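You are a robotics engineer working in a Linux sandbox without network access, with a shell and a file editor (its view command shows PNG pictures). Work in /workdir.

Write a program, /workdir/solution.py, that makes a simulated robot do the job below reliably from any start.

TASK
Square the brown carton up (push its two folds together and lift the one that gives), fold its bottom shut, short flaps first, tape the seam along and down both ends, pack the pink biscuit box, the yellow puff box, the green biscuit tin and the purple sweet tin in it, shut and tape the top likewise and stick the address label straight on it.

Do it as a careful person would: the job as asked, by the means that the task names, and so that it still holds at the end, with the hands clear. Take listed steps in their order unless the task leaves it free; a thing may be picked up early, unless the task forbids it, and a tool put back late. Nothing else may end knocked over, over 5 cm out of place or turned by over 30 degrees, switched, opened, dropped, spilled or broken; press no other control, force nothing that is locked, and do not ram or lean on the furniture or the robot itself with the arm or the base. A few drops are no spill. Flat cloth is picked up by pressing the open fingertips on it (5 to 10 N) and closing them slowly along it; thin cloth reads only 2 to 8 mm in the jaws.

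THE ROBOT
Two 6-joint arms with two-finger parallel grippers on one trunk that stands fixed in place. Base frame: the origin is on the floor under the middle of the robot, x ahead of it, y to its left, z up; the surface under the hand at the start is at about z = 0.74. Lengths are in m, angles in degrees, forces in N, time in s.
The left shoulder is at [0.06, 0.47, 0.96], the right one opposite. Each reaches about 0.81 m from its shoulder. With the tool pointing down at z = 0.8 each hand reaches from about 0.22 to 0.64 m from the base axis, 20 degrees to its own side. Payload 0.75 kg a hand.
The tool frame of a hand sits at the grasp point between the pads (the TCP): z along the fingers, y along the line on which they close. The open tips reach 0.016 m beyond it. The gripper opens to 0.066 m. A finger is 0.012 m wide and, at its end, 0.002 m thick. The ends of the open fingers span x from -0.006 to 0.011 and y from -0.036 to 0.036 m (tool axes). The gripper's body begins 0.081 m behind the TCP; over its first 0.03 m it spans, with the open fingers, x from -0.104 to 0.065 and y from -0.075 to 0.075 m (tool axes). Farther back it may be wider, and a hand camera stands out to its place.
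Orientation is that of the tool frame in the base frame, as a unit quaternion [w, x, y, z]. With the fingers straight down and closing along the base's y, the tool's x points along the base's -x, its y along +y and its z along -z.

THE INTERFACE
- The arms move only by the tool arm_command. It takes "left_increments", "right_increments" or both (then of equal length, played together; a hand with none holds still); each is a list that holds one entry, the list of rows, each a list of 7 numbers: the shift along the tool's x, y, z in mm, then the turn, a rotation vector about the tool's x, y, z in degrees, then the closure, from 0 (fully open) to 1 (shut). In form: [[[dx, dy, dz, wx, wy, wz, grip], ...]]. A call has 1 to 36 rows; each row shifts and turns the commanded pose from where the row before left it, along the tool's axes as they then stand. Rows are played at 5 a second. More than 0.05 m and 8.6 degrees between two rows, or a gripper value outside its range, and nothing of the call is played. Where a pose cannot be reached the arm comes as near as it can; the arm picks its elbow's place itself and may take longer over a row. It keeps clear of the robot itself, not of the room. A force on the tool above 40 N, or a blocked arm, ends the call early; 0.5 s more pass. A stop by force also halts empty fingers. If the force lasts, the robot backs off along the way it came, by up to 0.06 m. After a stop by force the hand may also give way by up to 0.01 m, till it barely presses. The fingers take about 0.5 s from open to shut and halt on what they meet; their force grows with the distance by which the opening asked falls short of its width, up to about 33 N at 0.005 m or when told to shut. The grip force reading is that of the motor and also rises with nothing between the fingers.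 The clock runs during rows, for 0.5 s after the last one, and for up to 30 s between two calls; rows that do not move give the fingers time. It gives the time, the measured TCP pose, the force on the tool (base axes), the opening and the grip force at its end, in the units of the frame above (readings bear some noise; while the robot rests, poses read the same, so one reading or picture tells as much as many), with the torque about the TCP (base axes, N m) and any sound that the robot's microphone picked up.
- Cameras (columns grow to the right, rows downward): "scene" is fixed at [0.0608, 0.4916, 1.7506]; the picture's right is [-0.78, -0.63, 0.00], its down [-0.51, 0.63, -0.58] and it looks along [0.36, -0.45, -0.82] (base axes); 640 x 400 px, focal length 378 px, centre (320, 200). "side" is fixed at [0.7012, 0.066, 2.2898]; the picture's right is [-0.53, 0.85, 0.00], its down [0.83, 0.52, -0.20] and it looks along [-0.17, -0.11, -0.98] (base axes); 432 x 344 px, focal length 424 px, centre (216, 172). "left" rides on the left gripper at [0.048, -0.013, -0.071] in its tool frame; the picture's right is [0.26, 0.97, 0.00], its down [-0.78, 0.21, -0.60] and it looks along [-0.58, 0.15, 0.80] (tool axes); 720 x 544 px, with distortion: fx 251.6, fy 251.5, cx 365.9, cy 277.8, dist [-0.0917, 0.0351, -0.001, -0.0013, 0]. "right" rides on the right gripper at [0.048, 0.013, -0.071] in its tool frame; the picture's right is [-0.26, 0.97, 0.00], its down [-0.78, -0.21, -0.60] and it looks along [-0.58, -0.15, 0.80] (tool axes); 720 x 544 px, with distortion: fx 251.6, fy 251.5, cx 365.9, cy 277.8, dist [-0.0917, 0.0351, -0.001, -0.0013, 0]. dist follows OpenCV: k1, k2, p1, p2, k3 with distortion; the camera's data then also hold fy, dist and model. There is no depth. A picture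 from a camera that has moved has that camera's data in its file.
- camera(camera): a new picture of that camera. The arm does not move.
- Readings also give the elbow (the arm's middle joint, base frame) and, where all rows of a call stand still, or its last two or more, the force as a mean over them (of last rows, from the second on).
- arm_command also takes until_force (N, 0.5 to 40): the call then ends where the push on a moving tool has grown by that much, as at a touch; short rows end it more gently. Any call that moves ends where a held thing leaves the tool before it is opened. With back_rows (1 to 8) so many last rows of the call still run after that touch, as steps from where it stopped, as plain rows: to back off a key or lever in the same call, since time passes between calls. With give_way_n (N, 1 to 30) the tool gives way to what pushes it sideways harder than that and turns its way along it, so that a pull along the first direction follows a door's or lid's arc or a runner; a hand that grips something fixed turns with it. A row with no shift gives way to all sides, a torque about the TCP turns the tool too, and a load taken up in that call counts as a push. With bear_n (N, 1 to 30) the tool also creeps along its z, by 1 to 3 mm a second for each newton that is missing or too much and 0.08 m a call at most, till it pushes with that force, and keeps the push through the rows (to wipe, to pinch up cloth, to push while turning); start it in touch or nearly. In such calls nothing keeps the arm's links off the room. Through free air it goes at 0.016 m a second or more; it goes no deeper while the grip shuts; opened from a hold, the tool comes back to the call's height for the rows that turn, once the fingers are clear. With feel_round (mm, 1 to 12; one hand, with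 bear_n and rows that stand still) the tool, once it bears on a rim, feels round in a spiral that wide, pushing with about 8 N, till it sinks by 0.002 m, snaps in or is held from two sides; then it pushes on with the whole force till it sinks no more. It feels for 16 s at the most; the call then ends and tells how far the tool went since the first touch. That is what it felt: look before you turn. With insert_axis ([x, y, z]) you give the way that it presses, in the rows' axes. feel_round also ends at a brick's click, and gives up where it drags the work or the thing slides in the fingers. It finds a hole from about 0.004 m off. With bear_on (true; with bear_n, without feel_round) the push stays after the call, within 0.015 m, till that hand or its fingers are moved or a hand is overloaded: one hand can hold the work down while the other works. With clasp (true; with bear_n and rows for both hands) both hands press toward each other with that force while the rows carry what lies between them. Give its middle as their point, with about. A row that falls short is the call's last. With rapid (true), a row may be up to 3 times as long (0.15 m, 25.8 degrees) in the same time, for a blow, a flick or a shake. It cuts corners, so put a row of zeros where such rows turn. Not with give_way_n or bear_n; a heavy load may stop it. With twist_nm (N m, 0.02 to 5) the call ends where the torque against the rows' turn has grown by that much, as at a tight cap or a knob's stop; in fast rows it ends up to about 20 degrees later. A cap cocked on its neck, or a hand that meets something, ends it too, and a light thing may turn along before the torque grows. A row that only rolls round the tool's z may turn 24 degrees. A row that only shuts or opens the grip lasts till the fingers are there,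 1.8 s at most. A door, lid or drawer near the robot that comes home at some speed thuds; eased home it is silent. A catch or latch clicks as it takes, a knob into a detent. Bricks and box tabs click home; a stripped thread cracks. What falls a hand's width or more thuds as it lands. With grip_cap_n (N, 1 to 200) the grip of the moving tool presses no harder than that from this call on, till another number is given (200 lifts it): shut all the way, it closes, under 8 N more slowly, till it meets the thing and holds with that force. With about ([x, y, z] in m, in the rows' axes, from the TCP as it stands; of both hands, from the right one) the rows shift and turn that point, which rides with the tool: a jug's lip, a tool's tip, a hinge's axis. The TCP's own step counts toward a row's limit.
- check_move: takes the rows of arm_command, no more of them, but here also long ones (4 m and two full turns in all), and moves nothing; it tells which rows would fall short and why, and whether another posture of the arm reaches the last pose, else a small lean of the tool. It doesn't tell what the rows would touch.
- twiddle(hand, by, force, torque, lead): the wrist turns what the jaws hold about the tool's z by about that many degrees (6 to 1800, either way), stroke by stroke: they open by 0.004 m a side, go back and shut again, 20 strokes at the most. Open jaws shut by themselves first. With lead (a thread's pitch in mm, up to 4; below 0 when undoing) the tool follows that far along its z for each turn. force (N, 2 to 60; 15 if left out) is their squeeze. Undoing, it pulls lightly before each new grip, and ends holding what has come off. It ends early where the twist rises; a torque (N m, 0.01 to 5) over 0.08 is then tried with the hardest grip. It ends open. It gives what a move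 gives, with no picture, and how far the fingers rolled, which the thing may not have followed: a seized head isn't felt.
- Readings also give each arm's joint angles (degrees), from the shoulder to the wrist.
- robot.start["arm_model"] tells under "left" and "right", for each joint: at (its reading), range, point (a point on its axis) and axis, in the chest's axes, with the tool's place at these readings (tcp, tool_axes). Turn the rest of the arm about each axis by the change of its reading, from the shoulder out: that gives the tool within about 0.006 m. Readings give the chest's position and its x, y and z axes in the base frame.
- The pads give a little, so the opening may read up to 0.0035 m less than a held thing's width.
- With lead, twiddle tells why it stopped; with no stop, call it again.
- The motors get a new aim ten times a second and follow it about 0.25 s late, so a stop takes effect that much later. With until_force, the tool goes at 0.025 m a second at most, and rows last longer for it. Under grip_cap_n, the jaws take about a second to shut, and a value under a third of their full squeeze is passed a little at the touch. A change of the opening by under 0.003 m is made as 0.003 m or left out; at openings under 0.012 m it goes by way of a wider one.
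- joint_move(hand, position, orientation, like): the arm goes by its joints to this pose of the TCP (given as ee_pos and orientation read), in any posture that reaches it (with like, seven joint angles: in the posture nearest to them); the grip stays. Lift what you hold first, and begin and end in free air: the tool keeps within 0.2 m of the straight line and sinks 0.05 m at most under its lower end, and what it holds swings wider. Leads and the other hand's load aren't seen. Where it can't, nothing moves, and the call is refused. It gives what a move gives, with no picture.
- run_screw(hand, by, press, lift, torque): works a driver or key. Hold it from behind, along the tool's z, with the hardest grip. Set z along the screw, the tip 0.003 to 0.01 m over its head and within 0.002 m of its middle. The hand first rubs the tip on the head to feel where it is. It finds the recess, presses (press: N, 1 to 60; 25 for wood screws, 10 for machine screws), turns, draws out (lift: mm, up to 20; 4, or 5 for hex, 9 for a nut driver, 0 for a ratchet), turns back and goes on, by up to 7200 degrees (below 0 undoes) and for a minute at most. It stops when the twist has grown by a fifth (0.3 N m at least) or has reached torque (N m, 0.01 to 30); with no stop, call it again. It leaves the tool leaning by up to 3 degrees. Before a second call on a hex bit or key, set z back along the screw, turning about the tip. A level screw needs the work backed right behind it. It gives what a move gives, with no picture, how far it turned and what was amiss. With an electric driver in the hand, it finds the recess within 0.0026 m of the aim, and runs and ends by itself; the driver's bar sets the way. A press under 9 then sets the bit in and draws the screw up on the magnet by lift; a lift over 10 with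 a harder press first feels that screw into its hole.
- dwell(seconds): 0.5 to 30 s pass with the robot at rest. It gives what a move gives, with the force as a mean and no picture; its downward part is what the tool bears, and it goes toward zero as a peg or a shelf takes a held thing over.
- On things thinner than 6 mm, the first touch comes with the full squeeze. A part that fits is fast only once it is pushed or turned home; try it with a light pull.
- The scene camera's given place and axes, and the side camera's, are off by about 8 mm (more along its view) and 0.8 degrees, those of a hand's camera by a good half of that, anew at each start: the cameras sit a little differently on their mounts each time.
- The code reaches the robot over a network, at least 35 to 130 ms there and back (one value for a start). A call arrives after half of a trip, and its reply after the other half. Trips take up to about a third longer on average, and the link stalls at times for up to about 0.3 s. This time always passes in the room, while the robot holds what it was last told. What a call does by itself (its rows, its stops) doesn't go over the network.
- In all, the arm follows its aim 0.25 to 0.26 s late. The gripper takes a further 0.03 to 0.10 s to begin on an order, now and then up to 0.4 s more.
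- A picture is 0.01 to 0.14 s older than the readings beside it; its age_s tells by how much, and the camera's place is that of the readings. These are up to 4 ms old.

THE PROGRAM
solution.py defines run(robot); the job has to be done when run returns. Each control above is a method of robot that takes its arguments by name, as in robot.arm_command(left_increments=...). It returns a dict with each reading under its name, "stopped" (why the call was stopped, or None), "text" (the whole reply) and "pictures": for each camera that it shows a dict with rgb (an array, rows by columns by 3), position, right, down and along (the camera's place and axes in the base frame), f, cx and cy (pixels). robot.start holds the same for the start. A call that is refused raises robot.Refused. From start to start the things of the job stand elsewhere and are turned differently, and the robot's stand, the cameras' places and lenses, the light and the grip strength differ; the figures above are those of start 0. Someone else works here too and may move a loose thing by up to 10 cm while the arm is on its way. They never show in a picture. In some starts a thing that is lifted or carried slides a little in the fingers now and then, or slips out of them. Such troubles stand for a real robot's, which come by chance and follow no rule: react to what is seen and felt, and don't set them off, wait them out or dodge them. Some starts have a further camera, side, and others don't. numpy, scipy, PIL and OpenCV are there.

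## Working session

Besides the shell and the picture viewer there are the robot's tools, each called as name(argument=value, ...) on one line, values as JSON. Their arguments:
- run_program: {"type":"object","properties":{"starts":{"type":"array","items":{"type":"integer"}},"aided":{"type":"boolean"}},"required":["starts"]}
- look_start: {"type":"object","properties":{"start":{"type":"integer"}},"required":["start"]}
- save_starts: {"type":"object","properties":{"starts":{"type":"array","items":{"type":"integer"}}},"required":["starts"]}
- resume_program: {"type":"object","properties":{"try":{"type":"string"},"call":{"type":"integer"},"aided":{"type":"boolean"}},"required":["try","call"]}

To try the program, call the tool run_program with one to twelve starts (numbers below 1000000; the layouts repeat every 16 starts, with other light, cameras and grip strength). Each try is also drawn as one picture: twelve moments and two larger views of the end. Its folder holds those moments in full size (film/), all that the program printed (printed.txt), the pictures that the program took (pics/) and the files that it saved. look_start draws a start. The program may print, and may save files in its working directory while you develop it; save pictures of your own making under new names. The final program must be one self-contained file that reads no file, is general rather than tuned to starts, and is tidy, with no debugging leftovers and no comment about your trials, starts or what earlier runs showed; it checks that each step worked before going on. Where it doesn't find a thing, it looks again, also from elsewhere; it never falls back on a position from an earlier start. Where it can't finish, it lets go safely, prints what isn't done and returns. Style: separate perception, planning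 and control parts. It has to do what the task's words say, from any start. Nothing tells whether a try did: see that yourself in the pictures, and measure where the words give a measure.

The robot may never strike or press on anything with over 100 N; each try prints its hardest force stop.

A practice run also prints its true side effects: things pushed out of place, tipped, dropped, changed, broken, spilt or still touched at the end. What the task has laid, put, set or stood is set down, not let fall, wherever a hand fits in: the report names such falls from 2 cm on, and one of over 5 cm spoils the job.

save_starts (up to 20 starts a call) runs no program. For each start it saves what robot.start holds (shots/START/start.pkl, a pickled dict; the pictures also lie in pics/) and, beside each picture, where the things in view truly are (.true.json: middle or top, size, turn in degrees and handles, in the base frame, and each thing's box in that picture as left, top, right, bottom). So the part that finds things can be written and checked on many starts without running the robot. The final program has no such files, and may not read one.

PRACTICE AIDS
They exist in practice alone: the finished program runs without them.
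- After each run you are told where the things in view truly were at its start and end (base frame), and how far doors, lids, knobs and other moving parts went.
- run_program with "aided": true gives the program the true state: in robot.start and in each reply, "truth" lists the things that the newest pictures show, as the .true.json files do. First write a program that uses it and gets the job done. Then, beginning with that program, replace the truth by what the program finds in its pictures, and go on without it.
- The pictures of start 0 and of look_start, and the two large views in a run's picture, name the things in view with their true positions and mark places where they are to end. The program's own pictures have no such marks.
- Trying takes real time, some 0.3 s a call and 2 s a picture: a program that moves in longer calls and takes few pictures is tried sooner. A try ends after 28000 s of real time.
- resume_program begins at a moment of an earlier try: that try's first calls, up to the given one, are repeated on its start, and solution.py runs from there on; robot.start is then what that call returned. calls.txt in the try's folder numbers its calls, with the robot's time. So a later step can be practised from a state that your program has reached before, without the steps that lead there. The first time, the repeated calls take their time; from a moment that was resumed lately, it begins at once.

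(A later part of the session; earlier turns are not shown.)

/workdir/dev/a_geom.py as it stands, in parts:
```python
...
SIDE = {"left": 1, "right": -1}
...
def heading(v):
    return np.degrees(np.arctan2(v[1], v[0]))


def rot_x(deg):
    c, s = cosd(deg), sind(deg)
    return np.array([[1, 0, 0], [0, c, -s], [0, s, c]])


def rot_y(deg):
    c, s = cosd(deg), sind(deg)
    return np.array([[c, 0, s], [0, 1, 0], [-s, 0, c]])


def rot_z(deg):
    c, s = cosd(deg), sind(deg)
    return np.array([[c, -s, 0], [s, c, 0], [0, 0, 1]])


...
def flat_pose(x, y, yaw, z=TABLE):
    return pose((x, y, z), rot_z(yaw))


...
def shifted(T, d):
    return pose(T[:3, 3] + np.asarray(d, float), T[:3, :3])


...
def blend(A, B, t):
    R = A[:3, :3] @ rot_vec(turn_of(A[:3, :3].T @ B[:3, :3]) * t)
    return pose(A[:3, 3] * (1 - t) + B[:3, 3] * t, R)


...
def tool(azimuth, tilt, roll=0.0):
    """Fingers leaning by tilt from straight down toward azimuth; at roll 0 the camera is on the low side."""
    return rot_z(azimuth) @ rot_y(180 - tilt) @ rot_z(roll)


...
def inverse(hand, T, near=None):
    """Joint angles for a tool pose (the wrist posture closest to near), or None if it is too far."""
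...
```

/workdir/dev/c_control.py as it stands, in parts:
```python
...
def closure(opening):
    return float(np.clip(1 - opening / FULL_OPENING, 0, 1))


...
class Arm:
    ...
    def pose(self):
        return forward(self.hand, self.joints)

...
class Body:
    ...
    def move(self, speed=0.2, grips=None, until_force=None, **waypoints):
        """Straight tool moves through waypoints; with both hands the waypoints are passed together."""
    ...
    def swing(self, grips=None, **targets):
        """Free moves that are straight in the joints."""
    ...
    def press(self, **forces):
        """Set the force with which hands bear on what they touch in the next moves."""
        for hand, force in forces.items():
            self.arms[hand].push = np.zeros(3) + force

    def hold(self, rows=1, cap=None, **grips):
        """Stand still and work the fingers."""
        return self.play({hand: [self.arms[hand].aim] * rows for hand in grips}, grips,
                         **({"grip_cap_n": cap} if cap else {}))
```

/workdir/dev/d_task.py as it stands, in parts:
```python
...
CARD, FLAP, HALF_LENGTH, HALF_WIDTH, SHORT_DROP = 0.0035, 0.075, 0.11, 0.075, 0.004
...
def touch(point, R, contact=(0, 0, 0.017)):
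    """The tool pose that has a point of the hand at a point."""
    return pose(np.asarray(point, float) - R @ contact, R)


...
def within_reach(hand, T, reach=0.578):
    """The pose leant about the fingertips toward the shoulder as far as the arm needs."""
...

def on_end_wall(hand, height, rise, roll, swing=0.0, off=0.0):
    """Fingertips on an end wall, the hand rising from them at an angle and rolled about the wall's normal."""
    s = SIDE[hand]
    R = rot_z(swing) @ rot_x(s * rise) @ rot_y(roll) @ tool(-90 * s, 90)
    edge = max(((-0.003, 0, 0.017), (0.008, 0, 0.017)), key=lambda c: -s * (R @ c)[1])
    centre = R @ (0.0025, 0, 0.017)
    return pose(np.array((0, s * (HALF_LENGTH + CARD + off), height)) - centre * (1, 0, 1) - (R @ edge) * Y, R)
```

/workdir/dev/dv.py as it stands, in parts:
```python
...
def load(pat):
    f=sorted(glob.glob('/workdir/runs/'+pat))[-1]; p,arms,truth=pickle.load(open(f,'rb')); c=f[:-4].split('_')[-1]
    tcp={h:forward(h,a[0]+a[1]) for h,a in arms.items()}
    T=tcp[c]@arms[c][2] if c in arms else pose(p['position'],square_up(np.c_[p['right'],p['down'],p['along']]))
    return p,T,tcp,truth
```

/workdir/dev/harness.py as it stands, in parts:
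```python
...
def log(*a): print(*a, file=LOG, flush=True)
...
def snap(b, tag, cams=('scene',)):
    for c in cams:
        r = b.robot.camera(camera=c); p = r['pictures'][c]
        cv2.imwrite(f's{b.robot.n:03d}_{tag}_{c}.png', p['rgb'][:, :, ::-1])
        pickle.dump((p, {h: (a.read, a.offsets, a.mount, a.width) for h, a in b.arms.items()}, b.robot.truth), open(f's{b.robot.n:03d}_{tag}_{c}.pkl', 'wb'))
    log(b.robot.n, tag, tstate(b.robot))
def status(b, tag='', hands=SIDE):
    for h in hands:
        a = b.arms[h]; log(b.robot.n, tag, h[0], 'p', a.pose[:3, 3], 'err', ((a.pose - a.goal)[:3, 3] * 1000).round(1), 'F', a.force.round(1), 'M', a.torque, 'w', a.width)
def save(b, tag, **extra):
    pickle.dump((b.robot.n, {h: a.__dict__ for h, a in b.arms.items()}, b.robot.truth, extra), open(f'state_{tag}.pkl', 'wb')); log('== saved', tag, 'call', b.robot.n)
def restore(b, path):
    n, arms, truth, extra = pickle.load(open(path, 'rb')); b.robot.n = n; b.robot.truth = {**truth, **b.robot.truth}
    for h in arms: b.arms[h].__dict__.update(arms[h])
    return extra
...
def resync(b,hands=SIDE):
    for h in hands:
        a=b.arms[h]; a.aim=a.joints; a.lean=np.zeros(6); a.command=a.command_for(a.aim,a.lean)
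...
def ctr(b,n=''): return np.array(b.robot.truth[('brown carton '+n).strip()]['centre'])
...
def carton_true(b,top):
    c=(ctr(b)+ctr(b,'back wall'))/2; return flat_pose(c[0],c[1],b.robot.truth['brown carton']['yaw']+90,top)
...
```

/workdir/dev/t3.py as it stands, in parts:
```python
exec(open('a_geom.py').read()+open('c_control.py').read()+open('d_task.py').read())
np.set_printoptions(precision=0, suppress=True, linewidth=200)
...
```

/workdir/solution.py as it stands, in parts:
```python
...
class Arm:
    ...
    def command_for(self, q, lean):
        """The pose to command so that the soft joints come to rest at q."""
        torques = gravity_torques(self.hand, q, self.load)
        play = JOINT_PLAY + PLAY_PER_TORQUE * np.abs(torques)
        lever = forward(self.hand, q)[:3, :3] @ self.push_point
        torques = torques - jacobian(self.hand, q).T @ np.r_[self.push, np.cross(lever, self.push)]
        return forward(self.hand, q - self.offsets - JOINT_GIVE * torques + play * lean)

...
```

```bash
/workdir/dev/last | cut -c1-150
```

```text
056_start2/
{'name': 'brown carton', 'centre': [0.357, -0.014, 0.864], 'size': [0.22, 0.096, 0.004], 'yaw': -86.0, 'tilt': 90, 'foot_top_z': [0.816, 0.912], 'at':
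226 clamp 35 7 l p [0.424 0.122 0.871] err [-0.3  1.4 -2. ] F [-4.2  9.7  1.4] M [-0.08  0.07 -0.14] w 0.0657
226 clamp 35 7 r p [ 0.444 -0.146  0.871] err [ 1.  -2.7 -2.2] F [-0.9 -8.5  0.6] M [-0.02 -0.03  0.05] w 0.0657
228 up35_7 carton [0.354, -0.018, 0.864] yaw -83.0 tilt 90 bbf=90 btf~0 bw=92 fbf=90 ftf~1 lbf=97 ltf=0 lw=88 rbf=96 rtf=-0 rw=88 
228  l p [0.424 0.122 0.888] err [-0.4  1.7 -4.4] F [ 0.1 10.1 -2.7] M [-0.06  0.    0.01] w 0.0657
228  r p [ 0.441 -0.146  0.889] err [-1.2 -2.6 -4. ] F [  0.7 -10.4  -2.8] M [-0.02 -0.05 -0.15] w 0.0657
231 free carton [0.354, -0.018, 0.864] yaw -83.0 tilt 90 bbf=90 btf~0 bw=92 fbf=90 ftf~1 lbf=97 ltf=0 lw=88 rbf=96 rtf=-0 rw=88 
235 clamp 35 12 l p [0.416 0.12  0.87 ] err [ 1.3  1.7 -3. ] F [-2.5 14.   1. ] M [ 0.15 -0.07  0.  ] w 0.0657
235 clamp 35 12 r p [ 0.447 -0.146  0.869] err [ 0.4 -2.4 -3.7] F [ -2.2 -15.6   1.4] M [ 0.06  0.06 -0.02] w 0.0657
237 up35_12 carton [0.352, -0.023, 0.864] yaw -80.0 tilt 90 bbf=90 btf~0 bw=92 fbf=90 ftf~1 lbf=97 ltf=0 lw=88 rbf=96 rtf=-0 rw=88 
237  l p [0.414 0.12  0.888] err [-1.3  1.4 -4.7] F [-0.4 12.  -3.1] M [ 0.04 -0.02  0.05] w 0.0657
237  r p [ 0.447 -0.146  0.888] err [-0.5 -2.4 -5. ] F [  1.9 -12.4  -3. ] M [-0.02 -0.02 -0.12] w 0.0657
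240 free carton [0.352, -0.023, 0.864] yaw -80.0 tilt 90 bbf=90 btf~0 bw=92 fbf=90 ftf~1 lbf=97 ltf=0 lw=88 rbf=96 rtf=-0 rw=88 
244 clamp 20 7 l p [0.406 0.119 0.866] err [ 0.8  2.1 -2. ] F [-4.4 10.5  2. ] M [-0.13 -0.01 -0.21] w 0.0657
244 clamp 20 7 r p [ 0.453 -0.144  0.867] err [ 1.6 -1.2 -1.7] F [ -2.7 -10.2   1.6] M [ 0.02  0.02 -0.01] w 0.0657
246 up20_7 carton [0.353, -0.028, 0.864] yaw -77.0 tilt 90 bbf=90 btf~0 bw=92 fbf=90 ftf~1 lbf=97 ltf=0 lw=88 rbf=96 rtf=-0 rw=88 
246  l p [0.408 0.119 0.886] err [ 2.4  1.6 -2.7] F [ 0.9  8.3 -3.8] M [-0.16 -0.01 -0.13] w 0.0657
246  r p [ 0.454 -0.145  0.887] err [ 2.3 -2.  -1.5] F [ 6.  -7.6 -2.6] M [ 0.04 -0.03 -0.04] w 0.0657
249 free carton [0.353, -0.027, 0.864] yaw -77.0 tilt 90 bbf=90 btf~0 bw=92 fbf=90 ftf~1 lbf=97 ltf=0 lw=88 rbf=96 rtf=-0 rw=88 
253 clamp 20 12 l p [0.399 0.117 0.868] err [ 0.1  1.5 -0.8] F [-2.6 12.9  1.2] M [ 0.02 -0.04 -0.15] w 0.0657
253 clamp 20 12 r p [ 0.459 -0.143  0.866] err [ 0.8 -1.4 -2.5] F [ -0.3 -13.8   1.2] M [ 0.08  0.   -0.08] w 0.0657
255 up20_12 carton [0.356, -0.031, 0.864] yaw -74.0 tilt 90 bbf=90 btf~0 bw=92 fbf=90 ftf~1 lbf=97 ltf=0 lw=88 rbf=96 rtf=-0 rw=88 
255  l p [0.399 0.117 0.884] err [ 0.3  1.5 -4.2] F [-0.7 13.9 -5.4] M [-0.14 -0.03 -0.17] w 0.0657
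255  r p [ 0.46  -0.143  0.886] err [ 1.3 -1.6 -2. ] F [  8.6 -13.9  -4.1] M [ 0.06 -0.02 -0.03] w 0.0657
258 free carton [0.356, -0.03, 0.864] yaw -74.0 tilt 90 bbf=90 btf~0 bw=92 fbf=90 ftf~1 lbf=97 ltf=0 lw=88 rbf=96 rtf=-0 rw=88 
   ! 262 343.1 stopped in row 4 (right hand): the arm was blocked (hand on something outside); the commanded pose is now the measured one
262 clamp 20 18 l p [0.396 0.116 0.867] err [0. 0. 0.] F [-5.9 19.5  2.6] M [ 0.06  0.   -0.01] w 0.0657
262 clamp 20 18 r p [ 0.469 -0.142  0.867] err [0. 0. 0.] F [  4.1 -19.2   1.2] M [-0.01 -0.04 -0.02] w 0.0657
   ! 263 344.6 stopped in row 5 (right hand): the arm was blocked (hand on something outside); the commanded pose is now the measured one
264 up20_18 carton [0.355, -0.037, 0.864] yaw -71.0 tilt 90 bbf=90 btf~0 bw=92 fbf=90 ftf~1 lbf=97 ltf=0 lw=88 rbf=96 rtf=-0 rw=88 
264  l p [0.398 0.116 0.879] err [0. 0. 0.] F [-1.4  1.4  1.1] M [ 0.09  0.01 -0.04] w 0.0657
264  r p [ 0.472 -0.142  0.883] err [0. 0. 0.] F [-0.4 -1.7  1.1] M [0.08 0.07 0.08] w 0.0657
   ! 265 346.2 stopped in row 4 (right hand): the arm was blocked (hand on something outside); the commanded pose is now the measured one
267 free carton [0.355, -0.038, 0.864] yaw -71.0 tilt 90 bbf=90 btf~0 bw=92 fbf=90 ftf~1 lbf=97 ltf=0 lw=88 rbf=96 rtf=-0 rw=88 
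```

```bash
cd /workdir/dev; grep -E "pinch|moved" ../runs/049_start2/log.txt | cut -c1-200; cat ../runs/035_start2/log.txt | cut -c1-170 | head -40; cat > e6.py <<'E'
def experiment(b):
    restore(b,'../055_start2/state_carried.pkl'); L,R=b.arms['left'],b.arms['right']
    def clamp(C,f): b.press(**{h:C[:3,:3]@(0,-SIDE[h]*f,0) for h in SIDE})
    def face(h,height,off):
        s=SIDE[h]; Rr=tool(-90*s,35,90*s); return touch((0,s*(HALF_LENGTH+CARD+off+0.003),height),Rr)
    kinds={'air':(closure(0.004),lambda h,z,off:on_end_wall(h,z,45,180,0,off+0.04)),
      'shut45':(closure(0.004),lambda h,z,off:on_end_wall(h,z,45,180,0,off)),
      'shut0':(closure(0.004),lambda h,z,off:on_end_wall(h,z+0.02,0,180,0,off)),
      'roll90':(closure(0.004),lambda h,z,off:on_end_wall(h,z+0.02,0,90,0,off)),
      'roll0':(closure(0.004),lambda h,z,off:on_end_wall(h,z+0.02,20,0,0,off)),
      'roll0b':(closure(0.004),lambda h,z,off:on_end_wall(h,z+0.02,50,0,0,off))}
    for k,(g,P) in kinds.items():
        S=carton_true(b,0.865)
        b.move(0.12,grips={h:g for h in SIDE},**{h:S@P(h,0,0.012) for h in SIDE})
        b.move(0.03,**{h:S@P(h,0,0) for h in SIDE}); clamp(S,8); b.hold(3,left=g,right=g); status(b,f'clamp {k}')
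        b.move(0.02,**{h:S@P(h,0.02,0) for h in SIDE}); snap(b,f'up{k}'); status(b)
        dz=ctr(b)[2]-0.864
        b.move(0.02,**{h:S@P(h,0.02-dz,0) for h in SIDE}); clamp(S,0); b.move(0.05,**{h:S@P(h,0.02-dz,0.012) for h in SIDE})
E
./mk e6.py
```

```text
109 pinch l p [0.397 0.075 0.896] err [0. 0. 0.] F [-0.7  2.6  3.4] M [-0.07 -0.08 -0.04] w 0.0099
109 pinch r p [ 0.398 -0.146  0.896] err [0. 0. 0.] F [ 0.4 -1.8  5. ] M [ 0.07 -0.03  0.  ] w 0.0073
110 pinch carton [0.302, -0.034, 0.864] yaw -91.0 tilt 90 bbf=1 btf~2 bw=90 fbf=1 ftf~0 lbf=162 ltf=0 lw=90 rbf=172 rtf=-0 rw=90 
111 moved l p [0.374 0.066 0.895] err [-0.1 -1.5 -0.2] F [ 0.8 -1.2  6.5] M [ 0.01  0.06 -0.04] w 0.0092
111 moved r p [ 0.518 -0.102  0.895] err [ 0.9 -0.3 -0.4] F [-2.5 -2.9  3.2] M [-0.02  0.05 -0.01] w 0.0096
112 moved carton [0.372, -0.079, 0.864] yaw -50.0 tilt 90 bbf=1 btf~2 bw=90 fbf=1 ftf~0 lbf=168 ltf=0 lw=90 rbf=168 rtf=-0 rw=90 
[ 0.451 -0.035  0.818] 80.6
94 pinch l p [0.373 0.079 0.821] err [ 1.3  2.7 -1.3] F [-1.6  3.9  3. ] M [0.12 0.04 0.05] w 0.0023
94 pinch r p [ 0.372 -0.147  0.822] err [ 0.5  0.3 -0.3] F [-1.4 -2.   3.3] M [ 0.12 -0.14 -0.01] w 0.0023
95 pinch carton [0.451, -0.022, 0.742] yaw -90.0 tilt 0 bbf=1 btf=0 bw=101 fbf=1 ftf~0 lbf=2 ltf=0 lw=79 rbf=-2 rtf=-0 rw=79 
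96 down l p [0.375 0.078 0.95 ] err [0.3 0.8 7.4] F [2.  0.3 7.7] M [ 0.21  0.4  -0.02] w 0.0023
96 down r p [ 0.376 -0.15   0.947] err [ 0.8 -3.   4.3] F [-3.3 -6.6  7.5] M [-0.09  0.25  0.06] w 0.0023
97 down carton [0.292, -0.035, 0.863] yaw -90.0 tilt 90 bbf=1 btf=0 bw=92 fbf=1 ftf~0 lbf=-0 ltf=0 lw=88 rbf=0 rtf=-0 rw=88 
100 free carton [0.293, -0.033, 0.864] yaw -90.0 tilt 90 bbf=1 btf~0 bw=92 fbf=1 ftf~0 lbf=-0 ltf=0 lw=88 rbf=0 rtf=-0 rw=88 
== saved stands call 100
left [ 45.559  18.792  83.084  15.951  64.989 128.159] [ 50.164  28.471  76.733  15.271  60.579 132.001]
right [ 38.745   9.129  97.08   17.08   61.45  124.454] [ 44.106  18.561  92.715  16.709  55.127 128.434]
103 a30 l p [0.379 0.067 0.968] err [ 9.3  9.9 -1.6] F [-2.8  9.1  0.7] M [-0.02  0.06 -0.17] w 0.066
103 a30 r p [ 0.378 -0.14   0.968] err [  6.7 -10.9  -2.4] F [-3.7 -7.8  0.7] M [-0.14  0.09  0.14] w 0.066
104 a30 carton [0.293, -0.033, 0.864] yaw -90.0 tilt 90 bbf=1 btf~0 bw=93 fbf=1 ftf~0 lbf=29 ltf=0 lw=88 rbf=28 rtf=-0 rw=88 
105 a60 l p [0.378 0.047 0.953] err [ 9.7  9.5 -0.2] F [-3.5  9.1  1.2] M [ 0.11  0.16 -0.19] w 0.066
105 a60 r p [ 0.38  -0.12   0.951] err [  7.1 -10.5  -2.2] F [-3.9 -8.4  1.4] M [-0.06  0.17  0.12] w 0.066
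106 a60 carton [0.293, -0.033, 0.864] yaw -90.0 tilt 90 bbf=1 btf~0 bw=92 fbf=1 ftf~0 lbf=55 ltf=0 lw=88 rbf=56 rtf=-0 rw=88 
107 a90 l p [0.378 0.035 0.932] err [9.9 6.4 3.7] F [1.  3.6 5.9] M [ 0.16  0.15 -0.22] w 0.066
107 a90 r p [ 0.381 -0.106  0.931] err [ 7.7 -4.8  2.5] F [ 0.3 -1.3  5. ] M [-0.15  0.17  0.17] w 0.066
108 a90 carton [0.293, -0.033, 0.864] yaw -90.0 tilt 90 bbf=1 btf~0 bw=92 fbf=1 ftf~0 lbf=81 ltf=0 lw=88 rbf=84 rtf=-0 rw=88 
== saved a90 call 108
109 a105 l p [0.37  0.037 0.926] err [ 1.4 -2.8  7.7] F [ 2.5 -3.3  6.5] M [0.09 0.15 0.07] w 0.0657
109 a105 r p [ 0.373 -0.106  0.923] err [0.6 5.6 5. ] F [0.7 2.7 8.3] M [-0.01 -0.01 -0.17] w 0.066
110 a105 carton [0.286, -0.033, 0.864] yaw -90.0 tilt 90 bbf=1 btf~0 bw=93 fbf=1 ftf~0 lbf=88 ltf=0 lw=87 rbf=93 rtf=-0 rw=87 
111 a120 l p [0.37  0.039 0.915] err [ 1.7 -3.2  6.8] F [ 0.8 -2.4  5.7] M [-0.01 -0.06  0.16] w 0.0657
111 a120 r p [ 0.375 -0.106  0.922] err [ 2.6  9.  13.6] F [ 1.1  2.8 16.5] M [-0.37 -0.34 -0.11] w 0.066
112 a120 carton [0.288, -0.033, 0.864] yaw -90.0 tilt 90 bbf=2 btf~0 bw=93 fbf=1 ftf~0 lbf=103 ltf=0 lw=87 rbf=95 rtf=-0 rw=87 
113 a135 l p [0.371 0.04  0.913] err [ 2.  -8.  13.8] F [ 6.5 -9.3 11. ] M [ 0.26 -0.12 -0.08] w 0.066
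113 a135 r p [ 0.375 -0.106  0.92 ] err [ 3.3 14.2 21.3] F [-0.3  4.3 22. ] M [-0.67 -1.21 -0.37] w 0.066
114 a135 carton [0.289, -0.033, 0.864] yaw -90.0 tilt 90 bbf=3 btf~0 bw=93 fbf=1 ftf~0 lbf=107 ltf=0 lw=87 rbf=97 rtf=-0 rw=87 
117 rel carton [0.287, -0.033, 0.864] yaw -90.0 tilt 90 bbf=1 btf~0 bw=92 fbf=1 ftf~0 lbf=56 ltf=0 lw=88 rbf=53 rtf=-0 rw=88 
== saved rel call 117
```

resume_program(try="055_start2", call=222, aided=true)

```text
start 2: the program ran to its end; ended at 356 s after 42 calls; force stops 0; side effects: none; picture: runs/057_start2/film.png
truly, at the start (base frame, m): brown carton middle [0.45, 0.045, 0.742], turned -90.0 degrees; pink biscuit box middle [0.372, 0.39, 0.766], turned -90.0 degrees; brown carton inside top [0.407, 0.045, 0.818], turned -90.0 degrees; yellow puff box middle [0.468, 0.39, 0.766], turned -90.0 degrees; green biscuit tin middle [0.372, 0.282, 0.766], turned -90.0 degrees; purple sweet tin middle [0.468, 0.282, 0.766], turned -90.0 degrees; address label middle [0.654, -0.345, 0.815], turned -90.0 degrees; order board middle [0.42, 0.345, 0.744], turned -90.0 degrees; brown carton back bottom flap middle [0.363, -0.105, 0.751], turned to 0.0 degrees (shut 90.0, open 0.0); brown carton front bottom flap middle [0.363, 0.045, 0.742], turned to 0.0 degrees (shut 90.0, open 0.0); brown carton left bottom flap middle [0.367, 0.08, 0.748], turned to 0.0 degrees (shut 90.0, open 0.0); brown carton right bottom flap middle [0.367, -0.14, 0.744], turned to -0.0 degrees (shut 90.0, open 0.0); brown carton back wall middle [0.45, -0.105, 0.751], turned to 178.0 degrees (shut 90.0, open 0.0); brown carton left wall middle [0.45, 0.08, 0.748], turned to 2.0 degrees (shut 90.0, open 0.0); brown carton right wall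 middle [0.45, -0.14, 0.744], turned to 2.0 degrees (shut 90.0, open 0.0); brown carton back top flap middle [0.536, -0.105, 0.751], turned to 0.0 degrees (shut 90.0, open 0.0)
truly, at the end (base frame, m): brown carton middle [0.356, -0.025, 0.864], turned -79.0 degrees; pink biscuit box middle [0.372, 0.39, 0.766], turned -90.0 degrees; brown carton inside top [0.431, -0.011, 0.906], turned -79.0 degrees; yellow puff box middle [0.468, 0.39, 0.766], turned -90.0 degrees; green biscuit tin middle [0.372, 0.282, 0.766], turned -90.0 degrees; purple sweet tin middle [0.473, 0.284, 0.766], turned -90.0 degrees; address label middle [0.654, -0.345, 0.815], turned -90.0 degrees; brown carton left wall middle [0.41, 0.096, 0.864], turned to 87.6 degrees (shut 90.0, open 0.0); brown carton right wall middle [0.453, -0.123, 0.864], turned to 87.6 degrees (shut 90.0, open 0.0); brown carton left bottom flap middle [0.416, 0.059, 0.904], turned to 96.9 degrees (shut 90.0, open 0.0); brown carton right bottom flap middle [0.447, -0.086, 0.904], turned to 96.1 degrees (shut 90.0, open 0.0); brown carton left top flap middle [0.41, 0.096, 0.782], turned to 0.0 degrees (shut 90.0, open 0.0); brown carton front bottom flap middle [0.393, -0.018, 0.912], turned to 90.4 degrees (shut 90.0, open 0.0); brown carton right top flap middle [0.453, -0.123, 0.782], turned to -0.1 degrees (shut 90.0, open 0.0); brown carton back bottom flap middle [0.47, -0.009, 0.912], turned to 90.4 degrees (shut 90.0, open 0.0); brown carton back wall middle [0.508, -0.002, 0.864], turned to 92.4 degrees (shut 90.0, open 0.0)
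truly, parts that move: brown carton back bottom flap turns from 90 (shut) to 0 (open) degrees: 0 at the start, 0 to 90.5 on the way, 90.4 at the end; brown carton front bottom flap turns from 90 (shut) to 0 (open) degrees: 0 at the start, 0 to 90.5 on the way, 90.4 at the end; brown carton left bottom flap turns from 90 (shut) to 0 (open) degrees: 0 at the start, 0 to 97.2 on the way, 96.9 at the end; brown carton right bottom flap turns from 90 (shut) to 0 (open) degrees: -0 at the start, -0 to 96.5 on the way, 96.1 at the end; brown carton back wall turns from 90 (shut) to 0 (open) degrees: 178 at the start, 92.4 to 178 on the way, 92.4 at the end; brown carton left wall turns from 90 (shut) to 0 (open) degrees: 2 at the start, 2 to 87.7 on the way, 87.6 at the end; brown carton right wall turns from 90 (shut) to 0 (open) degrees: 2 at the start, 2 to 87.6 on the way, 87.6 at the end; brown carton back top flap turns from 90 (shut) to 0 (open) degrees: 0 at the start, 0 to 0 on the way, 0 at the end
```

```bash
/workdir/dev/last | cut -c1-150
```

```text
057_start2/
225 clamp air l p [0.408 0.144 0.875] err [-13.7 -15.7  -0.6] F [-3.   1.4  0.7] M [ 0.06 -0.07  0.07] w 0.0036
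225 clamp air r p [ 0.431 -0.162  0.875] err [-14.7  20.2   0.2] F [-1.9 -0.9  0.5] M [0.06 0.03 0.01] w 0.004
227 upair carton [0.357, -0.014, 0.864] yaw -86.0 tilt 90 bbf=90 btf~0 bw=92 fbf=90 ftf~1 lbf=97 ltf=0 lw=88 rbf=96 rtf=-0 rw=88 
227  l p [0.408 0.143 0.894] err [-13.3 -16.   -1.1] F [ 0.1 -0.9 -2.7] M [ 0.   -0.03  0.11] w 0.0036
227  r p [ 0.429 -0.162  0.894] err [-16.4  19.8  -0.8] F [ 0.6 -1.3 -3.3] M [-0.01 -0.07 -0.1 ] w 0.004
232 clamp shut45 l p [0.425 0.121 0.872] err [ 1.1  2.1 -3.2] F [-4.3 11.2  0.9] M [-0.02 -0.01  0.  ] w 0.0036
232 clamp shut45 r p [ 0.444 -0.145  0.874] err [ 1.5 -2.5 -1.3] F [-2.9 -9.9  0.6] M [-0.02 -0.01 -0.07] w 0.004
234 upshut45 carton [0.357, -0.017, 0.864] yaw -84.0 tilt 90 bbf=90 btf~0 bw=92 fbf=90 ftf~1 lbf=97 ltf=0 lw=88 rbf=96 rtf=-0 rw=88 
234  l p [0.424 0.122 0.889] err [-0.3  2.2 -6.5] F [-0.8 11.  -3.2] M [ 0.06 -0.01  0.08] w 0.0036
234  r p [ 0.441 -0.145  0.892] err [-1.2 -2.5 -3.7] F [  1.8 -10.6  -2.8] M [-0.11 -0.08 -0.08] w 0.004
239 clamp shut0 l p [0.42  0.119 0.881] err [ 0.4  1.7 -1.5] F [-3.6 11.   2.9] M [-0.17 -0.07 -0.07] w 0.0036
239 clamp shut0 r p [ 0.448 -0.144  0.882] err [ 0.6 -1.9 -0.2] F [ -3.  -11.6   2.8] M [ 0.11 -0.02  0.02] w 0.0036
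241 upshut0 carton [0.359, -0.018, 0.881] yaw -84.0 tilt 90 bbf=90 btf~0 bw=92 fbf=90 ftf=1 lbf=97 ltf=0 lw=88 rbf=96 rtf=-0 rw=88 
241  l p [0.421 0.119 0.899] err [ 1.   1.6 -3.9] F [ 1.9  9.5 -4.9] M [-0.18 -0.06 -0.08] w 0.0036
241  r p [ 0.448 -0.144  0.899] err [ 0.6 -1.8 -3.5] F [ 5.6 -9.  -4.1] M [ 0.14 -0.01 -0.04] w 0.004
246 clamp roll90 l p [0.419 0.119 0.884] err [-0.2  2.3 -1.1] F [-2.8  9.6  3.3] M [ 0.16  0.01 -0.19] w 0.0036
246 clamp roll90 r p [ 0.451 -0.143  0.884] err [-0.2 -1.2 -1.4] F [-1.7 -9.7  2.1] M [ 0.06  0.03 -0.06] w 0.004
248 uproll90 carton [0.356, -0.021, 0.881] yaw -82.0 tilt 90 bbf=90 btf~0 bw=92 fbf=90 ftf=1 lbf=97 ltf=0 lw=88 rbf=96 rtf=-0 rw=88 
248  l p [0.417 0.119 0.9  ] err [-2.1  1.7 -5.2] F [ 2.8  7.7 -4.9] M [-0.04 -0.06 -0.1 ] w 0.0036
248  r p [ 0.452 -0.143  0.902] err [ 1.5 -1.2 -3.1] F [ 4.4 -8.9 -3.8] M [0.04 0.02 0.  ] w 0.004
253 clamp roll0 l p [0.416 0.118 0.891] err [ 0.9  1.5 -2.5] F [-2.5 10.   1.4] M [ 0.13 -0.05 -0.06] w 0.0036
253 clamp roll0 r p [ 0.447 -0.144  0.892] err [-0.8 -1.  -1.6] F [ -2.3 -10.7   1.3] M [-0.04 -0.07 -0.09] w 0.004
255 uproll0 carton [0.356, -0.023, 0.864] yaw -81.0 tilt 90 bbf=90 btf~0 bw=92 fbf=90 ftf~1 lbf=97 ltf=0 lw=88 rbf=96 rtf=-0 rw=88 
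255  l p [0.415 0.117 0.909] err [-0.3  1.3 -4.3] F [-0.4  8.8 -3.6] M [-0.08  0.03 -0.07] w 0.0036
255  r p [ 0.445 -0.142  0.915] err [-2.4  0.5  2. ] F [ 0.1 -7.1  0. ] M [-0.07 -0.05 -0.1 ] w 0.004
260 clamp roll0b l p [0.413 0.112 0.896] err [ 1.3  1.3 -3.6] F [-3.8  9.7  1.1] M [ 0.13 -0.07 -0.04] w 0.0036
260 clamp roll0b r p [ 0.451 -0.141  0.896] err [-0.5 -1.4 -3.2] F [-2.  -9.8  0.5] M [-0.06 -0.07 -0.09] w 0.004
262 uproll0b carton [0.356, -0.026, 0.864] yaw -79.0 tilt 90 bbf=90 btf~0 bw=92 fbf=90 ftf~1 lbf=97 ltf=0 lw=88 rbf=96 rtf=-0 rw=88 
262  l p [0.411 0.113 0.914] err [-0.7  1.6 -5.9] F [-0.9  7.4 -3.9] M [ 0.02 -0.05  0.07] w 0.0036
262  r p [ 0.45  -0.14   0.916] err [-1.9 -0.9 -3.8] F [ 0.9 -7.6 -3. ] M [ 0.   -0.06 -0.08] w 0.004
```

```bash
cd /workdir/dev; cat > e6.py <<'E'
def experiment(b):
    restore(b,'../055_start2/state_carried.pkl'); L,R=b.arms['left'],b.arms['right']
    def clamp(C,f): b.press(**{h:C[:3,:3]@(0,-SIDE[h]*f,0) for h in SIDE})
    g=closure(0.004)
    for rise,roll,sw in ((40,90,0),(25,90,0),(12,90,0),(35,90,6),(5,0,0),(10,0,0),(15,0,0),(10,180,0),(-8,0,0)):
        P=lambda h,z,off:on_end_wall(h,z+0.02,rise,roll,sw*SIDE[h],off)
        S=carton_true(b,0.865); S=S@pose(R=rot_z(-2.4)); k=f'{rise}_{roll}_{sw}'
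        b.move(0.15,grips={h:g for h in SIDE},**{h:S@P(h,0,0.012) for h in SIDE})
        b.move(0.04,**{h:S@P(h,0,0) for h in SIDE}); clamp(S,7); b.hold(2,left=g,right=g)
        b.move(0.03,**{h:S@P(h,0.02,0) for h in SIDE}); snap(b,f'up{k}')
        dz=ctr(b)[2]-0.864
        b.move(0.03,**{h:S@P(h,0.02-dz,0) for h in SIDE}); clamp(S,0); b.move(0.05,**{h:S@P(h,0.02-dz,0.012) for h in SIDE})
E
./mk e6.py
```

```text
(no output)
```

resume_program(try="055_start2", call=222, aided=true)

```text
start 2: the program ran to its end; ended at 369 s after 56 calls; force stops 0; side effects: none; picture: runs/058_start2/film.png
truly, at the start (base frame, m): brown carton middle [0.45, 0.045, 0.742], turned -90.0 degrees; pink biscuit box middle [0.372, 0.39, 0.766], turned -90.0 degrees; brown carton inside top [0.407, 0.045, 0.818], turned -90.0 degrees; yellow puff box middle [0.468, 0.39, 0.766], turned -90.0 degrees; green biscuit tin middle [0.372, 0.282, 0.766], turned -90.0 degrees; purple sweet tin middle [0.468, 0.282, 0.766], turned -90.0 degrees; address label middle [0.654, -0.345, 0.815], turned -90.0 degrees; order board middle [0.42, 0.345, 0.744], turned -90.0 degrees; brown carton back bottom flap middle [0.363, -0.105, 0.751], turned to 0.0 degrees (shut 90.0, open 0.0); brown carton front bottom flap middle [0.363, 0.045, 0.742], turned to 0.0 degrees (shut 90.0, open 0.0); brown carton left bottom flap middle [0.367, 0.08, 0.748], turned to 0.0 degrees (shut 90.0, open 0.0); brown carton right bottom flap middle [0.367, -0.14, 0.744], turned to -0.0 degrees (shut 90.0, open 0.0); brown carton back wall middle [0.45, -0.105, 0.751], turned to 178.0 degrees (shut 90.0, open 0.0); brown carton left wall middle [0.45, 0.08, 0.748], turned to 2.0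 degrees (shut 90.0, open 0.0); brown carton right wall middle [0.45, -0.14, 0.744], turned to 2.0 degrees (shut 90.0, open 0.0); brown carton back top flap middle [0.536, -0.105, 0.751], turned to 0.0 degrees (shut 90.0, open 0.0)
truly, at the end (base frame, m): brown carton middle [0.35, -0.019, 0.864], turned -84.0 degrees; pink biscuit box middle [0.372, 0.39, 0.766], turned -90.0 degrees; brown carton inside top [0.426, -0.011, 0.906], turned -84.0 degrees; yellow puff box middle [0.468, 0.39, 0.766], turned -90.0 degrees; green biscuit tin middle [0.372, 0.282, 0.766], turned -90.0 degrees; purple sweet tin middle [0.473, 0.284, 0.766], turned -90.0 degrees; address label middle [0.654, -0.345, 0.815], turned -90.0 degrees; brown carton right wall middle [0.438, -0.125, 0.864], turned to 87.6 degrees (shut 90.0, open 0.0); brown carton left wall middle [0.415, 0.097, 0.864], turned to 87.6 degrees (shut 90.0, open 0.0); brown carton right bottom flap middle [0.435, -0.087, 0.904], turned to 96.0 degrees (shut 90.0, open 0.0); brown carton left bottom flap middle [0.417, 0.06, 0.904], turned to 96.8 degrees (shut 90.0, open 0.0); brown carton left top flap middle [0.415, 0.097, 0.782], turned to 0.0 degrees (shut 90.0, open 0.0); brown carton right top flap middle [0.438, -0.125, 0.782], turned to -0.1 degrees (shut 90.0, open 0.0); brown carton back bottom flap middle [0.465, -0.013, 0.912], turned to 90.4 degrees (shut 90.0, open 0.0); brown carton front bottom flap middle [0.388, -0.015, 0.912], turned to 90.4 degrees (shut 90.0, open 0.0); brown carton back wall middle [0.503, -0.009, 0.864], turned to 92.4 degrees (shut 90.0, open 0.0)
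truly, parts that move: brown carton back bottom flap turns from 90 (shut) to 0 (open) degrees: 0 at the start, 0 to 90.5 on the way, 90.4 at the end; brown carton front bottom flap turns from 90 (shut) to 0 (open) degrees: 0 at the start, 0 to 90.5 on the way, 90.4 at the end; brown carton left bottom flap turns from 90 (shut) to 0 (open) degrees: 0 at the start, 0 to 97.2 on the way, 96.8 at the end; brown carton right bottom flap turns from 90 (shut) to 0 (open) degrees: -0 at the start, -0 to 96.5 on the way, 96 at the end; brown carton back wall turns from 90 (shut) to 0 (open) degrees: 178 at the start, 92.4 to 178 on the way, 92.4 at the end; brown carton left wall turns from 90 (shut) to 0 (open) degrees: 2 at the start, 2 to 87.7 on the way, 87.6 at the end; brown carton right wall turns from 90 (shut) to 0 (open) degrees: 2 at the start, 2 to 87.6 on the way, 87.6 at the end; brown carton back top flap turns from 90 (shut) to 0 (open) degrees: 0 at the start, 0 to 0 on the way, 0 at the end
EXC
```

```bash
/workdir/dev/last | cut -c1-100
```

```text
058_start2/
227 up40_90_0 carton [0.357, -0.015, 0.88] yaw -86.0 tilt 90 bbf=90 btf~0 bw=92 fbf=90 ftf=1 lbf=97 
234 up25_90_0 carton [0.354, -0.017, 0.881] yaw -85.0 tilt 90 bbf=90 btf~0 bw=92 fbf=90 ftf=1 lbf=97
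241 up12_90_0 carton [0.356, -0.017, 0.881] yaw -85.0 tilt 90 bbf=90 btf~0 bw=92 fbf=90 ftf=1 lbf=97
248 up35_90_6 carton [0.352, -0.017, 0.88] yaw -84.0 tilt 90 bbf=90 btf~0 bw=92 fbf=90 ftf=1 lbf=97 
255 up5_0_0 carton [0.353, -0.017, 0.883] yaw -84.0 tilt 90 bbf=90 btf~0 bw=92 fbf=90 ftf=1 lbf=97 l
262 up10_0_0 carton [0.352, -0.018, 0.881] yaw -84.0 tilt 90 bbf=90 btf~0 bw=92 fbf=90 ftf=1 lbf=97 
269 up15_0_0 carton [0.352, -0.019, 0.881] yaw -84.0 tilt 90 bbf=90 btf~0 bw=92 fbf=90 ftf=1 lbf=97 
276 up10_180_0 carton [0.353, -0.019, 0.881] yaw -84.0 tilt 90 bbf=90 btf~0 bw=92 fbf=90 ftf=0 lbf=9
Traceback (most recent call last):
  File "solution.py", line 558, in run
    try: experiment(b)
         ~~~~~~~~~~^^^
  File "solution.py", line 600, in experiment
    b.move(0.15,grips={h:g for h in SIDE},**{h:S@P(h,0,0.012) for h in SIDE})
    ~~~~~~^^^^^^^^^^^^^^^^^^^^^^^^^^^^^^^^^^^^^^^^^^^^^^^^^^^^^^^^^^^^^^^^^^^
  File "solution.py", line 394, in move
    paths = {hand: self.arms[hand].joints_along(p) for hand, p in poses.items()}
                   ~~~~~~~~~~~~~~~~~~~~~~~~~~~~^^^
  File "solution.py", line 267, in joints_along
    raise Trouble(f"the {self.hand} hand cannot reach {np.round(T[:3, 3], 3)}")
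<run_path>.Trouble: the right hand cannot reach [ 0.436 -0.157  0.886]
```

```bash
cd /workdir/dev; python3 - <<'E'
s=open('d_task.py').read()
a=s.index('def on_end_wall')
s=s[:a]+'''def on_end_wall(hand, height, rise, roll, swing=0.0, off=0.0):
    """Shut fingertips on an end wall, the hand rising from them at an angle and rolled about the wall's normal."""
    s = SIDE[hand]
    R = rot_z(swing) @ rot_x(s * rise) @ rot_y(roll) @ tool(-90 * s, 90)
    return touch((0, s * (HALF_LENGTH + CARD + off + 0.002), height), R, (0.0025, 0, 0.017))
'''
open('d_task.py','w').write(s)
E
cat > e6.py <<'E'
def experiment(b):
    restore(b,'../054_start2/state_taped.pkl'); L,R=b.arms['left'],b.arms['right']
    S=carton_true(b,0.8385); yaw=heading(S[:3,0]); log(S)
    for h in SIDE: b.arms[h].push_point=np.array((0,0,0.017))
    def clamp(C,f): b.press(**{h:C[:3,:3]@(0,-SIDE[h]*f,0) for h in SIDE})
    def hands(C,off=0): return {h:C@on_end_wall(h,0,40,90,-0.3*heading(C[:3,0]),off) for h in SIDE}
    b.swing(grips={h:closure(0.002) for h in SIDE},**{h:inverse(h,within_reach(h,shifted(hands(S,0.025)[h],(0,0,0.12))),b.arms[h].aim) for h in SIDE})
    b.move(0.1,**{h:within_reach(h,T) for h,T in hands(S,0.02).items()}); b.move(0.04,**{h:within_reach(h,T,0.585) for h,T in hands(S,0.0).items()}); snap(b,'touch'); status(b)
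    S2=flat_pose(0.42,0,0,0.8385)
    for t in (0,0.25,0.5,0.75,1):
        C=blend(S,S2,t); clamp(C,7); b.move(0.08,**{h:within_reach(h,T,0.585) for h,T in hands(C).items()})
    snap(b,'carried'); status(b); S=S2
    def way(steps): return {h:[flat_pose(S[0,3],S[1,3],0,z)@on_end_wall(h,0,rise,roll) for z,rise,roll in steps] for h in SIDE}
    b.move(0.06,**way([(0.88,25,90),(0.93,0,90)])); snap(b,'up'); status(b)
    b.move(0.1,**way([(0.93,0,r) for r in (120,150,180)])); snap(b,'half'); status(b)
    b.move(0.1,**way([(0.93,0,r) for r in (210,240,270)])); snap(b,'over'); status(b)
    b.move(0.06,**way([(0.88,22,270),(0.835,35,270)])); snap(b,'low'); status(b)
    b.move(0.03,**way([(0.817,35,270)])); snap(b,'down'); status(b)
    clamp(S,0); C=flat_pose(S[0,3],S[1,3],0,0.817); b.move(0.05,**{h:[C@on_end_wall(h,0,35,270,0,0.02),C@on_end_wall(h,0.13,35,270,0,0.04)] for h in SIDE}); b.resync(*SIDE); snap(b,'turned'); save(b,'turned')
E
./mk e6.py
```

```text
(no output)
```

resume_program(try="054_start2", call=210, aided=true)

```text
start 2: the program ran to its end; ended at 295 s after 1 calls; force stops 0; side effects: none; picture: runs/059_start2/film.png
truly, at the start (base frame, m): brown carton middle [0.45, 0.045, 0.742], turned -90.0 degrees; pink biscuit box middle [0.372, 0.39, 0.766], turned -90.0 degrees; brown carton inside top [0.407, 0.045, 0.818], turned -90.0 degrees; yellow puff box middle [0.468, 0.39, 0.766], turned -90.0 degrees; green biscuit tin middle [0.372, 0.282, 0.766], turned -90.0 degrees; purple sweet tin middle [0.468, 0.282, 0.766], turned -90.0 degrees; address label middle [0.654, -0.345, 0.815], turned -90.0 degrees; order board middle [0.42, 0.345, 0.744], turned -90.0 degrees; brown carton back bottom flap middle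 [0.363, -0.105, 0.751], turned to 0.0 degrees (shut 90.0, open 0.0); brown carton front bottom flap middle [0.363, 0.045, 0.742], turned to 0.0 degrees (shut 90.0, open 0.0); brown carton left bottom flap middle [0.367, 0.08, 0.748], turned to 0.0 degrees (shut 90.0, open 0.0); brown carton right bottom flap middle [0.367, -0.14, 0.744], turned to -0.0 degrees (shut 90.0, open 0.0); brown carton back wall middle [0.45, -0.105, 0.751], turned to 178.0 degrees (shut 90.0, open 0.0); brown carton left wall middle [0.45, 0.08, 0.748], turned to 2.0 degrees (shut 90.0, open 0.0); brown carton right wall middle [0.45, -0.14, 0.744], turned to 2.0 degrees (shut 90.0, open 0.0); brown carton back top flap middle [0.536, -0.105, 0.751], turned to 0.0 degrees (shut 90.0, open 0.0)
truly, at the end (base frame, m): brown carton middle [0.373, -0.085, 0.864], turned -44.0 degrees; pink biscuit box middle [0.372, 0.39, 0.766], turned -90.0 degrees; brown carton inside top [0.426, -0.03, 0.906], turned -44.0 degrees; yellow puff box middle [0.468, 0.39, 0.766], turned -90.0 degrees; green biscuit tin middle [0.372, 0.282, 0.766], turned -90.0 degrees; purple sweet tin middle [0.473, 0.284, 0.766], turned -90.0 degrees; address label middle [0.654, -0.345, 0.815], turned -90.0 degrees; brown carton right bottom flap middle [0.482, -0.083, 0.904], turned to 96.5 degrees (shut 90.0, open 0.0); brown carton left bottom flap middle [0.375, 0.019, 0.903], turned to 97.2 degrees (shut 90.0, open 0.0); brown carton right wall middle [0.508, -0.111, 0.864], turned to 87.7 degrees (shut 90.0, open 0.0); brown carton left wall middle [0.349, 0.046, 0.864], turned to 87.7 degrees (shut 90.0, open 0.0); brown carton back bottom flap middle [0.458, -0.007, 0.912], turned to 90.5 degrees (shut 90.0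, open 0.0); brown carton front bottom flap middle [0.399, -0.058, 0.912], turned to 90.5 degrees (shut 90.0, open 0.0); brown carton right top flap middle [0.508, -0.111, 0.782], turned to -0.1 degrees (shut 90.0, open 0.0); brown carton left top flap middle [0.349, 0.046, 0.782], turned to 0.0 degrees (shut 90.0, open 0.0); brown carton back wall middle [0.485, 0.021, 0.864], turned to 92.3 degrees (shut 90.0, open 0.0)
truly, parts that move: brown carton back bottom flap turns from 90 (shut) to 0 (open) degrees: 0 at the start, 0 to 90.5 on the way, 90.5 at the end; brown carton front bottom flap turns from 90 (shut) to 0 (open) degrees: 0 at the start, 0 to 90.5 on the way, 90.5 at the end; brown carton left bottom flap turns from 90 (shut) to 0 (open) degrees: 0 at the start, 0 to 97.2 on the way, 97.2 at the end; brown carton right bottom flap turns from 90 (shut) to 0 (open) degrees: -0 at the start, -0 to 96.5 on the way, 96.5 at the end; brown carton back wall turns from 90 (shut) to 0 (open) degrees: 178 at the start, 92.3 to 178 on the way, 92.3 at the end; brown carton left wall turns from 90 (shut) to 0 (open) degrees: 2 at the start, 2 to 87.7 on the way, 87.7 at the end; brown carton right wall turns from 90 (shut) to 0 (open) degrees: 2 at the start, 2 to 87.7 on the way, 87.7 at the end; brown carton back top flap turns from 90 (shut) to 0 (open) degrees: 0 at the start, 0 to 0 on the way, 0 at the end
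EXC
```

```bash
/workdir/dev/last "s*scene.png" -c 4 -s 1.1 --crop 140,0,480,320 | cut -c1-140
```

```text
059_start2/
[[ 0.695 -0.719  0.     0.429]
 [ 0.719  0.695  0.    -0.032]
 [ 0.     0.     1.     0.839]
 [ 0.     0.     0.     1.   ]]
Traceback (most recent call last):
  File "solution.py", line 556, in run
    try: experiment(b)
         ~~~~~~~~~~^^^
  File "solution.py", line 598, in experiment
    b.move(0.1,**{h:within_reach(h,T) for h,T in hands(S,0.02).items()}); b.move(0.04,**{h:within_reach(h,T,0.585) for h,T in hands(S,0.0).i
    ~~~~~~^^^^^^^^^^^^^^^^^^^^^^^^^^^^^^^^^^^^^^^^^^^^^^^^^^^^^^^^^^^^^^
  File "solution.py", line 394, in move
    paths = {hand: self.arms[hand].joints_along(p) for hand, p in poses.items()}
                   ~~~~~~~~~~~~~~~~~~~~~~~~~~~~^^^
  File "solution.py", line 267, in joints_along
    raise Trouble(f"the {self.hand} hand cannot reach {np.round(T[:3, 3], 3)}")
<run_path>.Trouble: the left hand cannot reach [0.327 0.074 0.849]
ls: cannot access 's*scene.png': No such file or directory
usage: mont.py [-h] [-o O] [-c C] [-s S] [-r] [--crop CROP] [-g G]
               files [files ...]
mont.py: error: the following arguments are required: files
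```

View /workdir/v/a.png

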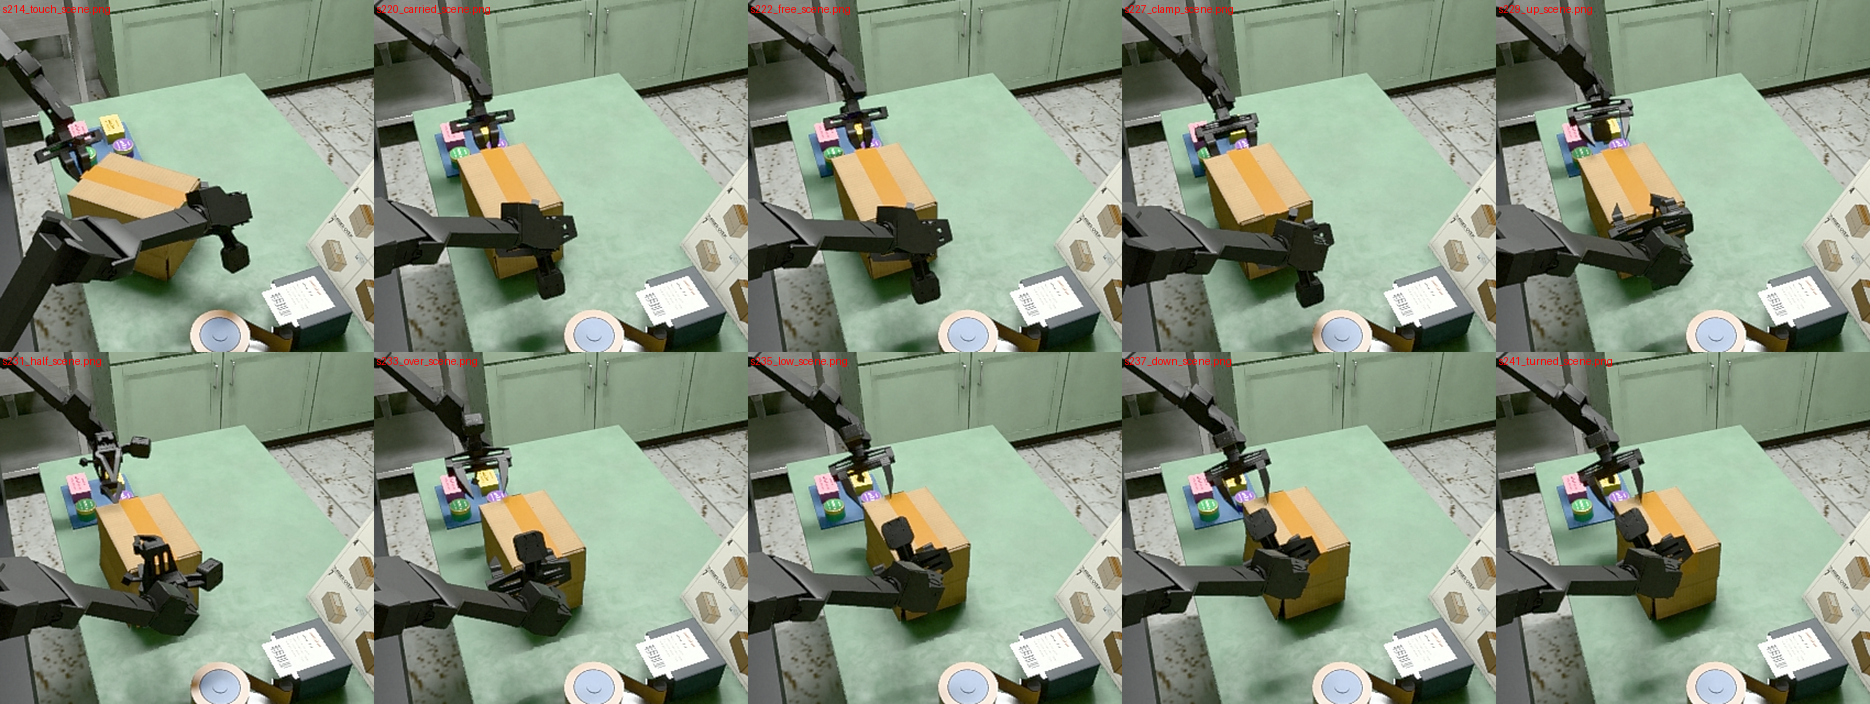

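```bash
cd /workdir/dev; cat > dry.py <<'E'
"""kinematic dry run of ../solution.py's experiment: flags unreachable poses and joint jumps"""
import os,sys,pickle
os.makedirs('/workdir/runs/dry',exist_ok=True); os.chdir('/workdir/runs/dry')
g={'__name__':'sol'}; exec(compile(open('/workdir/solution.py').read(),'solution.py','exec'),g)
np=g['np']; start=pickle.load(open('/workdir/shots/2/start.pkl','rb'))
class Fake:
    Refused=Exception
    def __init__(s): s.start=start
b=g['Body'](g['Tap'](Fake())); rows=[0]
def send(steps,options):
    for h,part in steps.items():
        a=b.arms[h]; q=np.array([a.aim]+[p[0] for p in part]); j=np.abs(np.diff(q,axis=0)).max(); room=min(g['room_in_joints'](x) for x in q)
        if j>25 or room<4: print('call',b.robot.n+1,h,'jump',j.round(),'room',round(room,1),q[0].round(),q[-1].round())
        a.aim,a.lean,a.command,a.grip=part[-1]; a.read=a.aim-a.offsets
    rows[0]+=len(part)+2.5; b.robot.n+=1
def place(h,T):
    a=b.arms[h]; a.aim=g['inverse'](h,T,a.joints); a.command=a.command_for(a.aim,0); a.read=a.aim-a.offsets; a.synced=True; b.robot.n+=1
b.send=send; b.place=place
def snap(b,tag,cams=('scene',)): b.robot.n+=len(cams)
g['snap']=snap; g['save']=lambda *a,**k:None; g['gs']=lambda *a,**k:None
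g['experiment'](b); print('dry ok, calls',b.robot.n,'seconds',rows[0]*0.2)
E
sed -i 's/-0.3\*heading/-0.7*heading/' e6.py; sed -i 's#ls -d \[0-9\]\*/#ls -d [0-9]*/#' last; ./mk e6.py; python3 dry.py
```

```text
dry ok, calls 232 seconds 27.8
```

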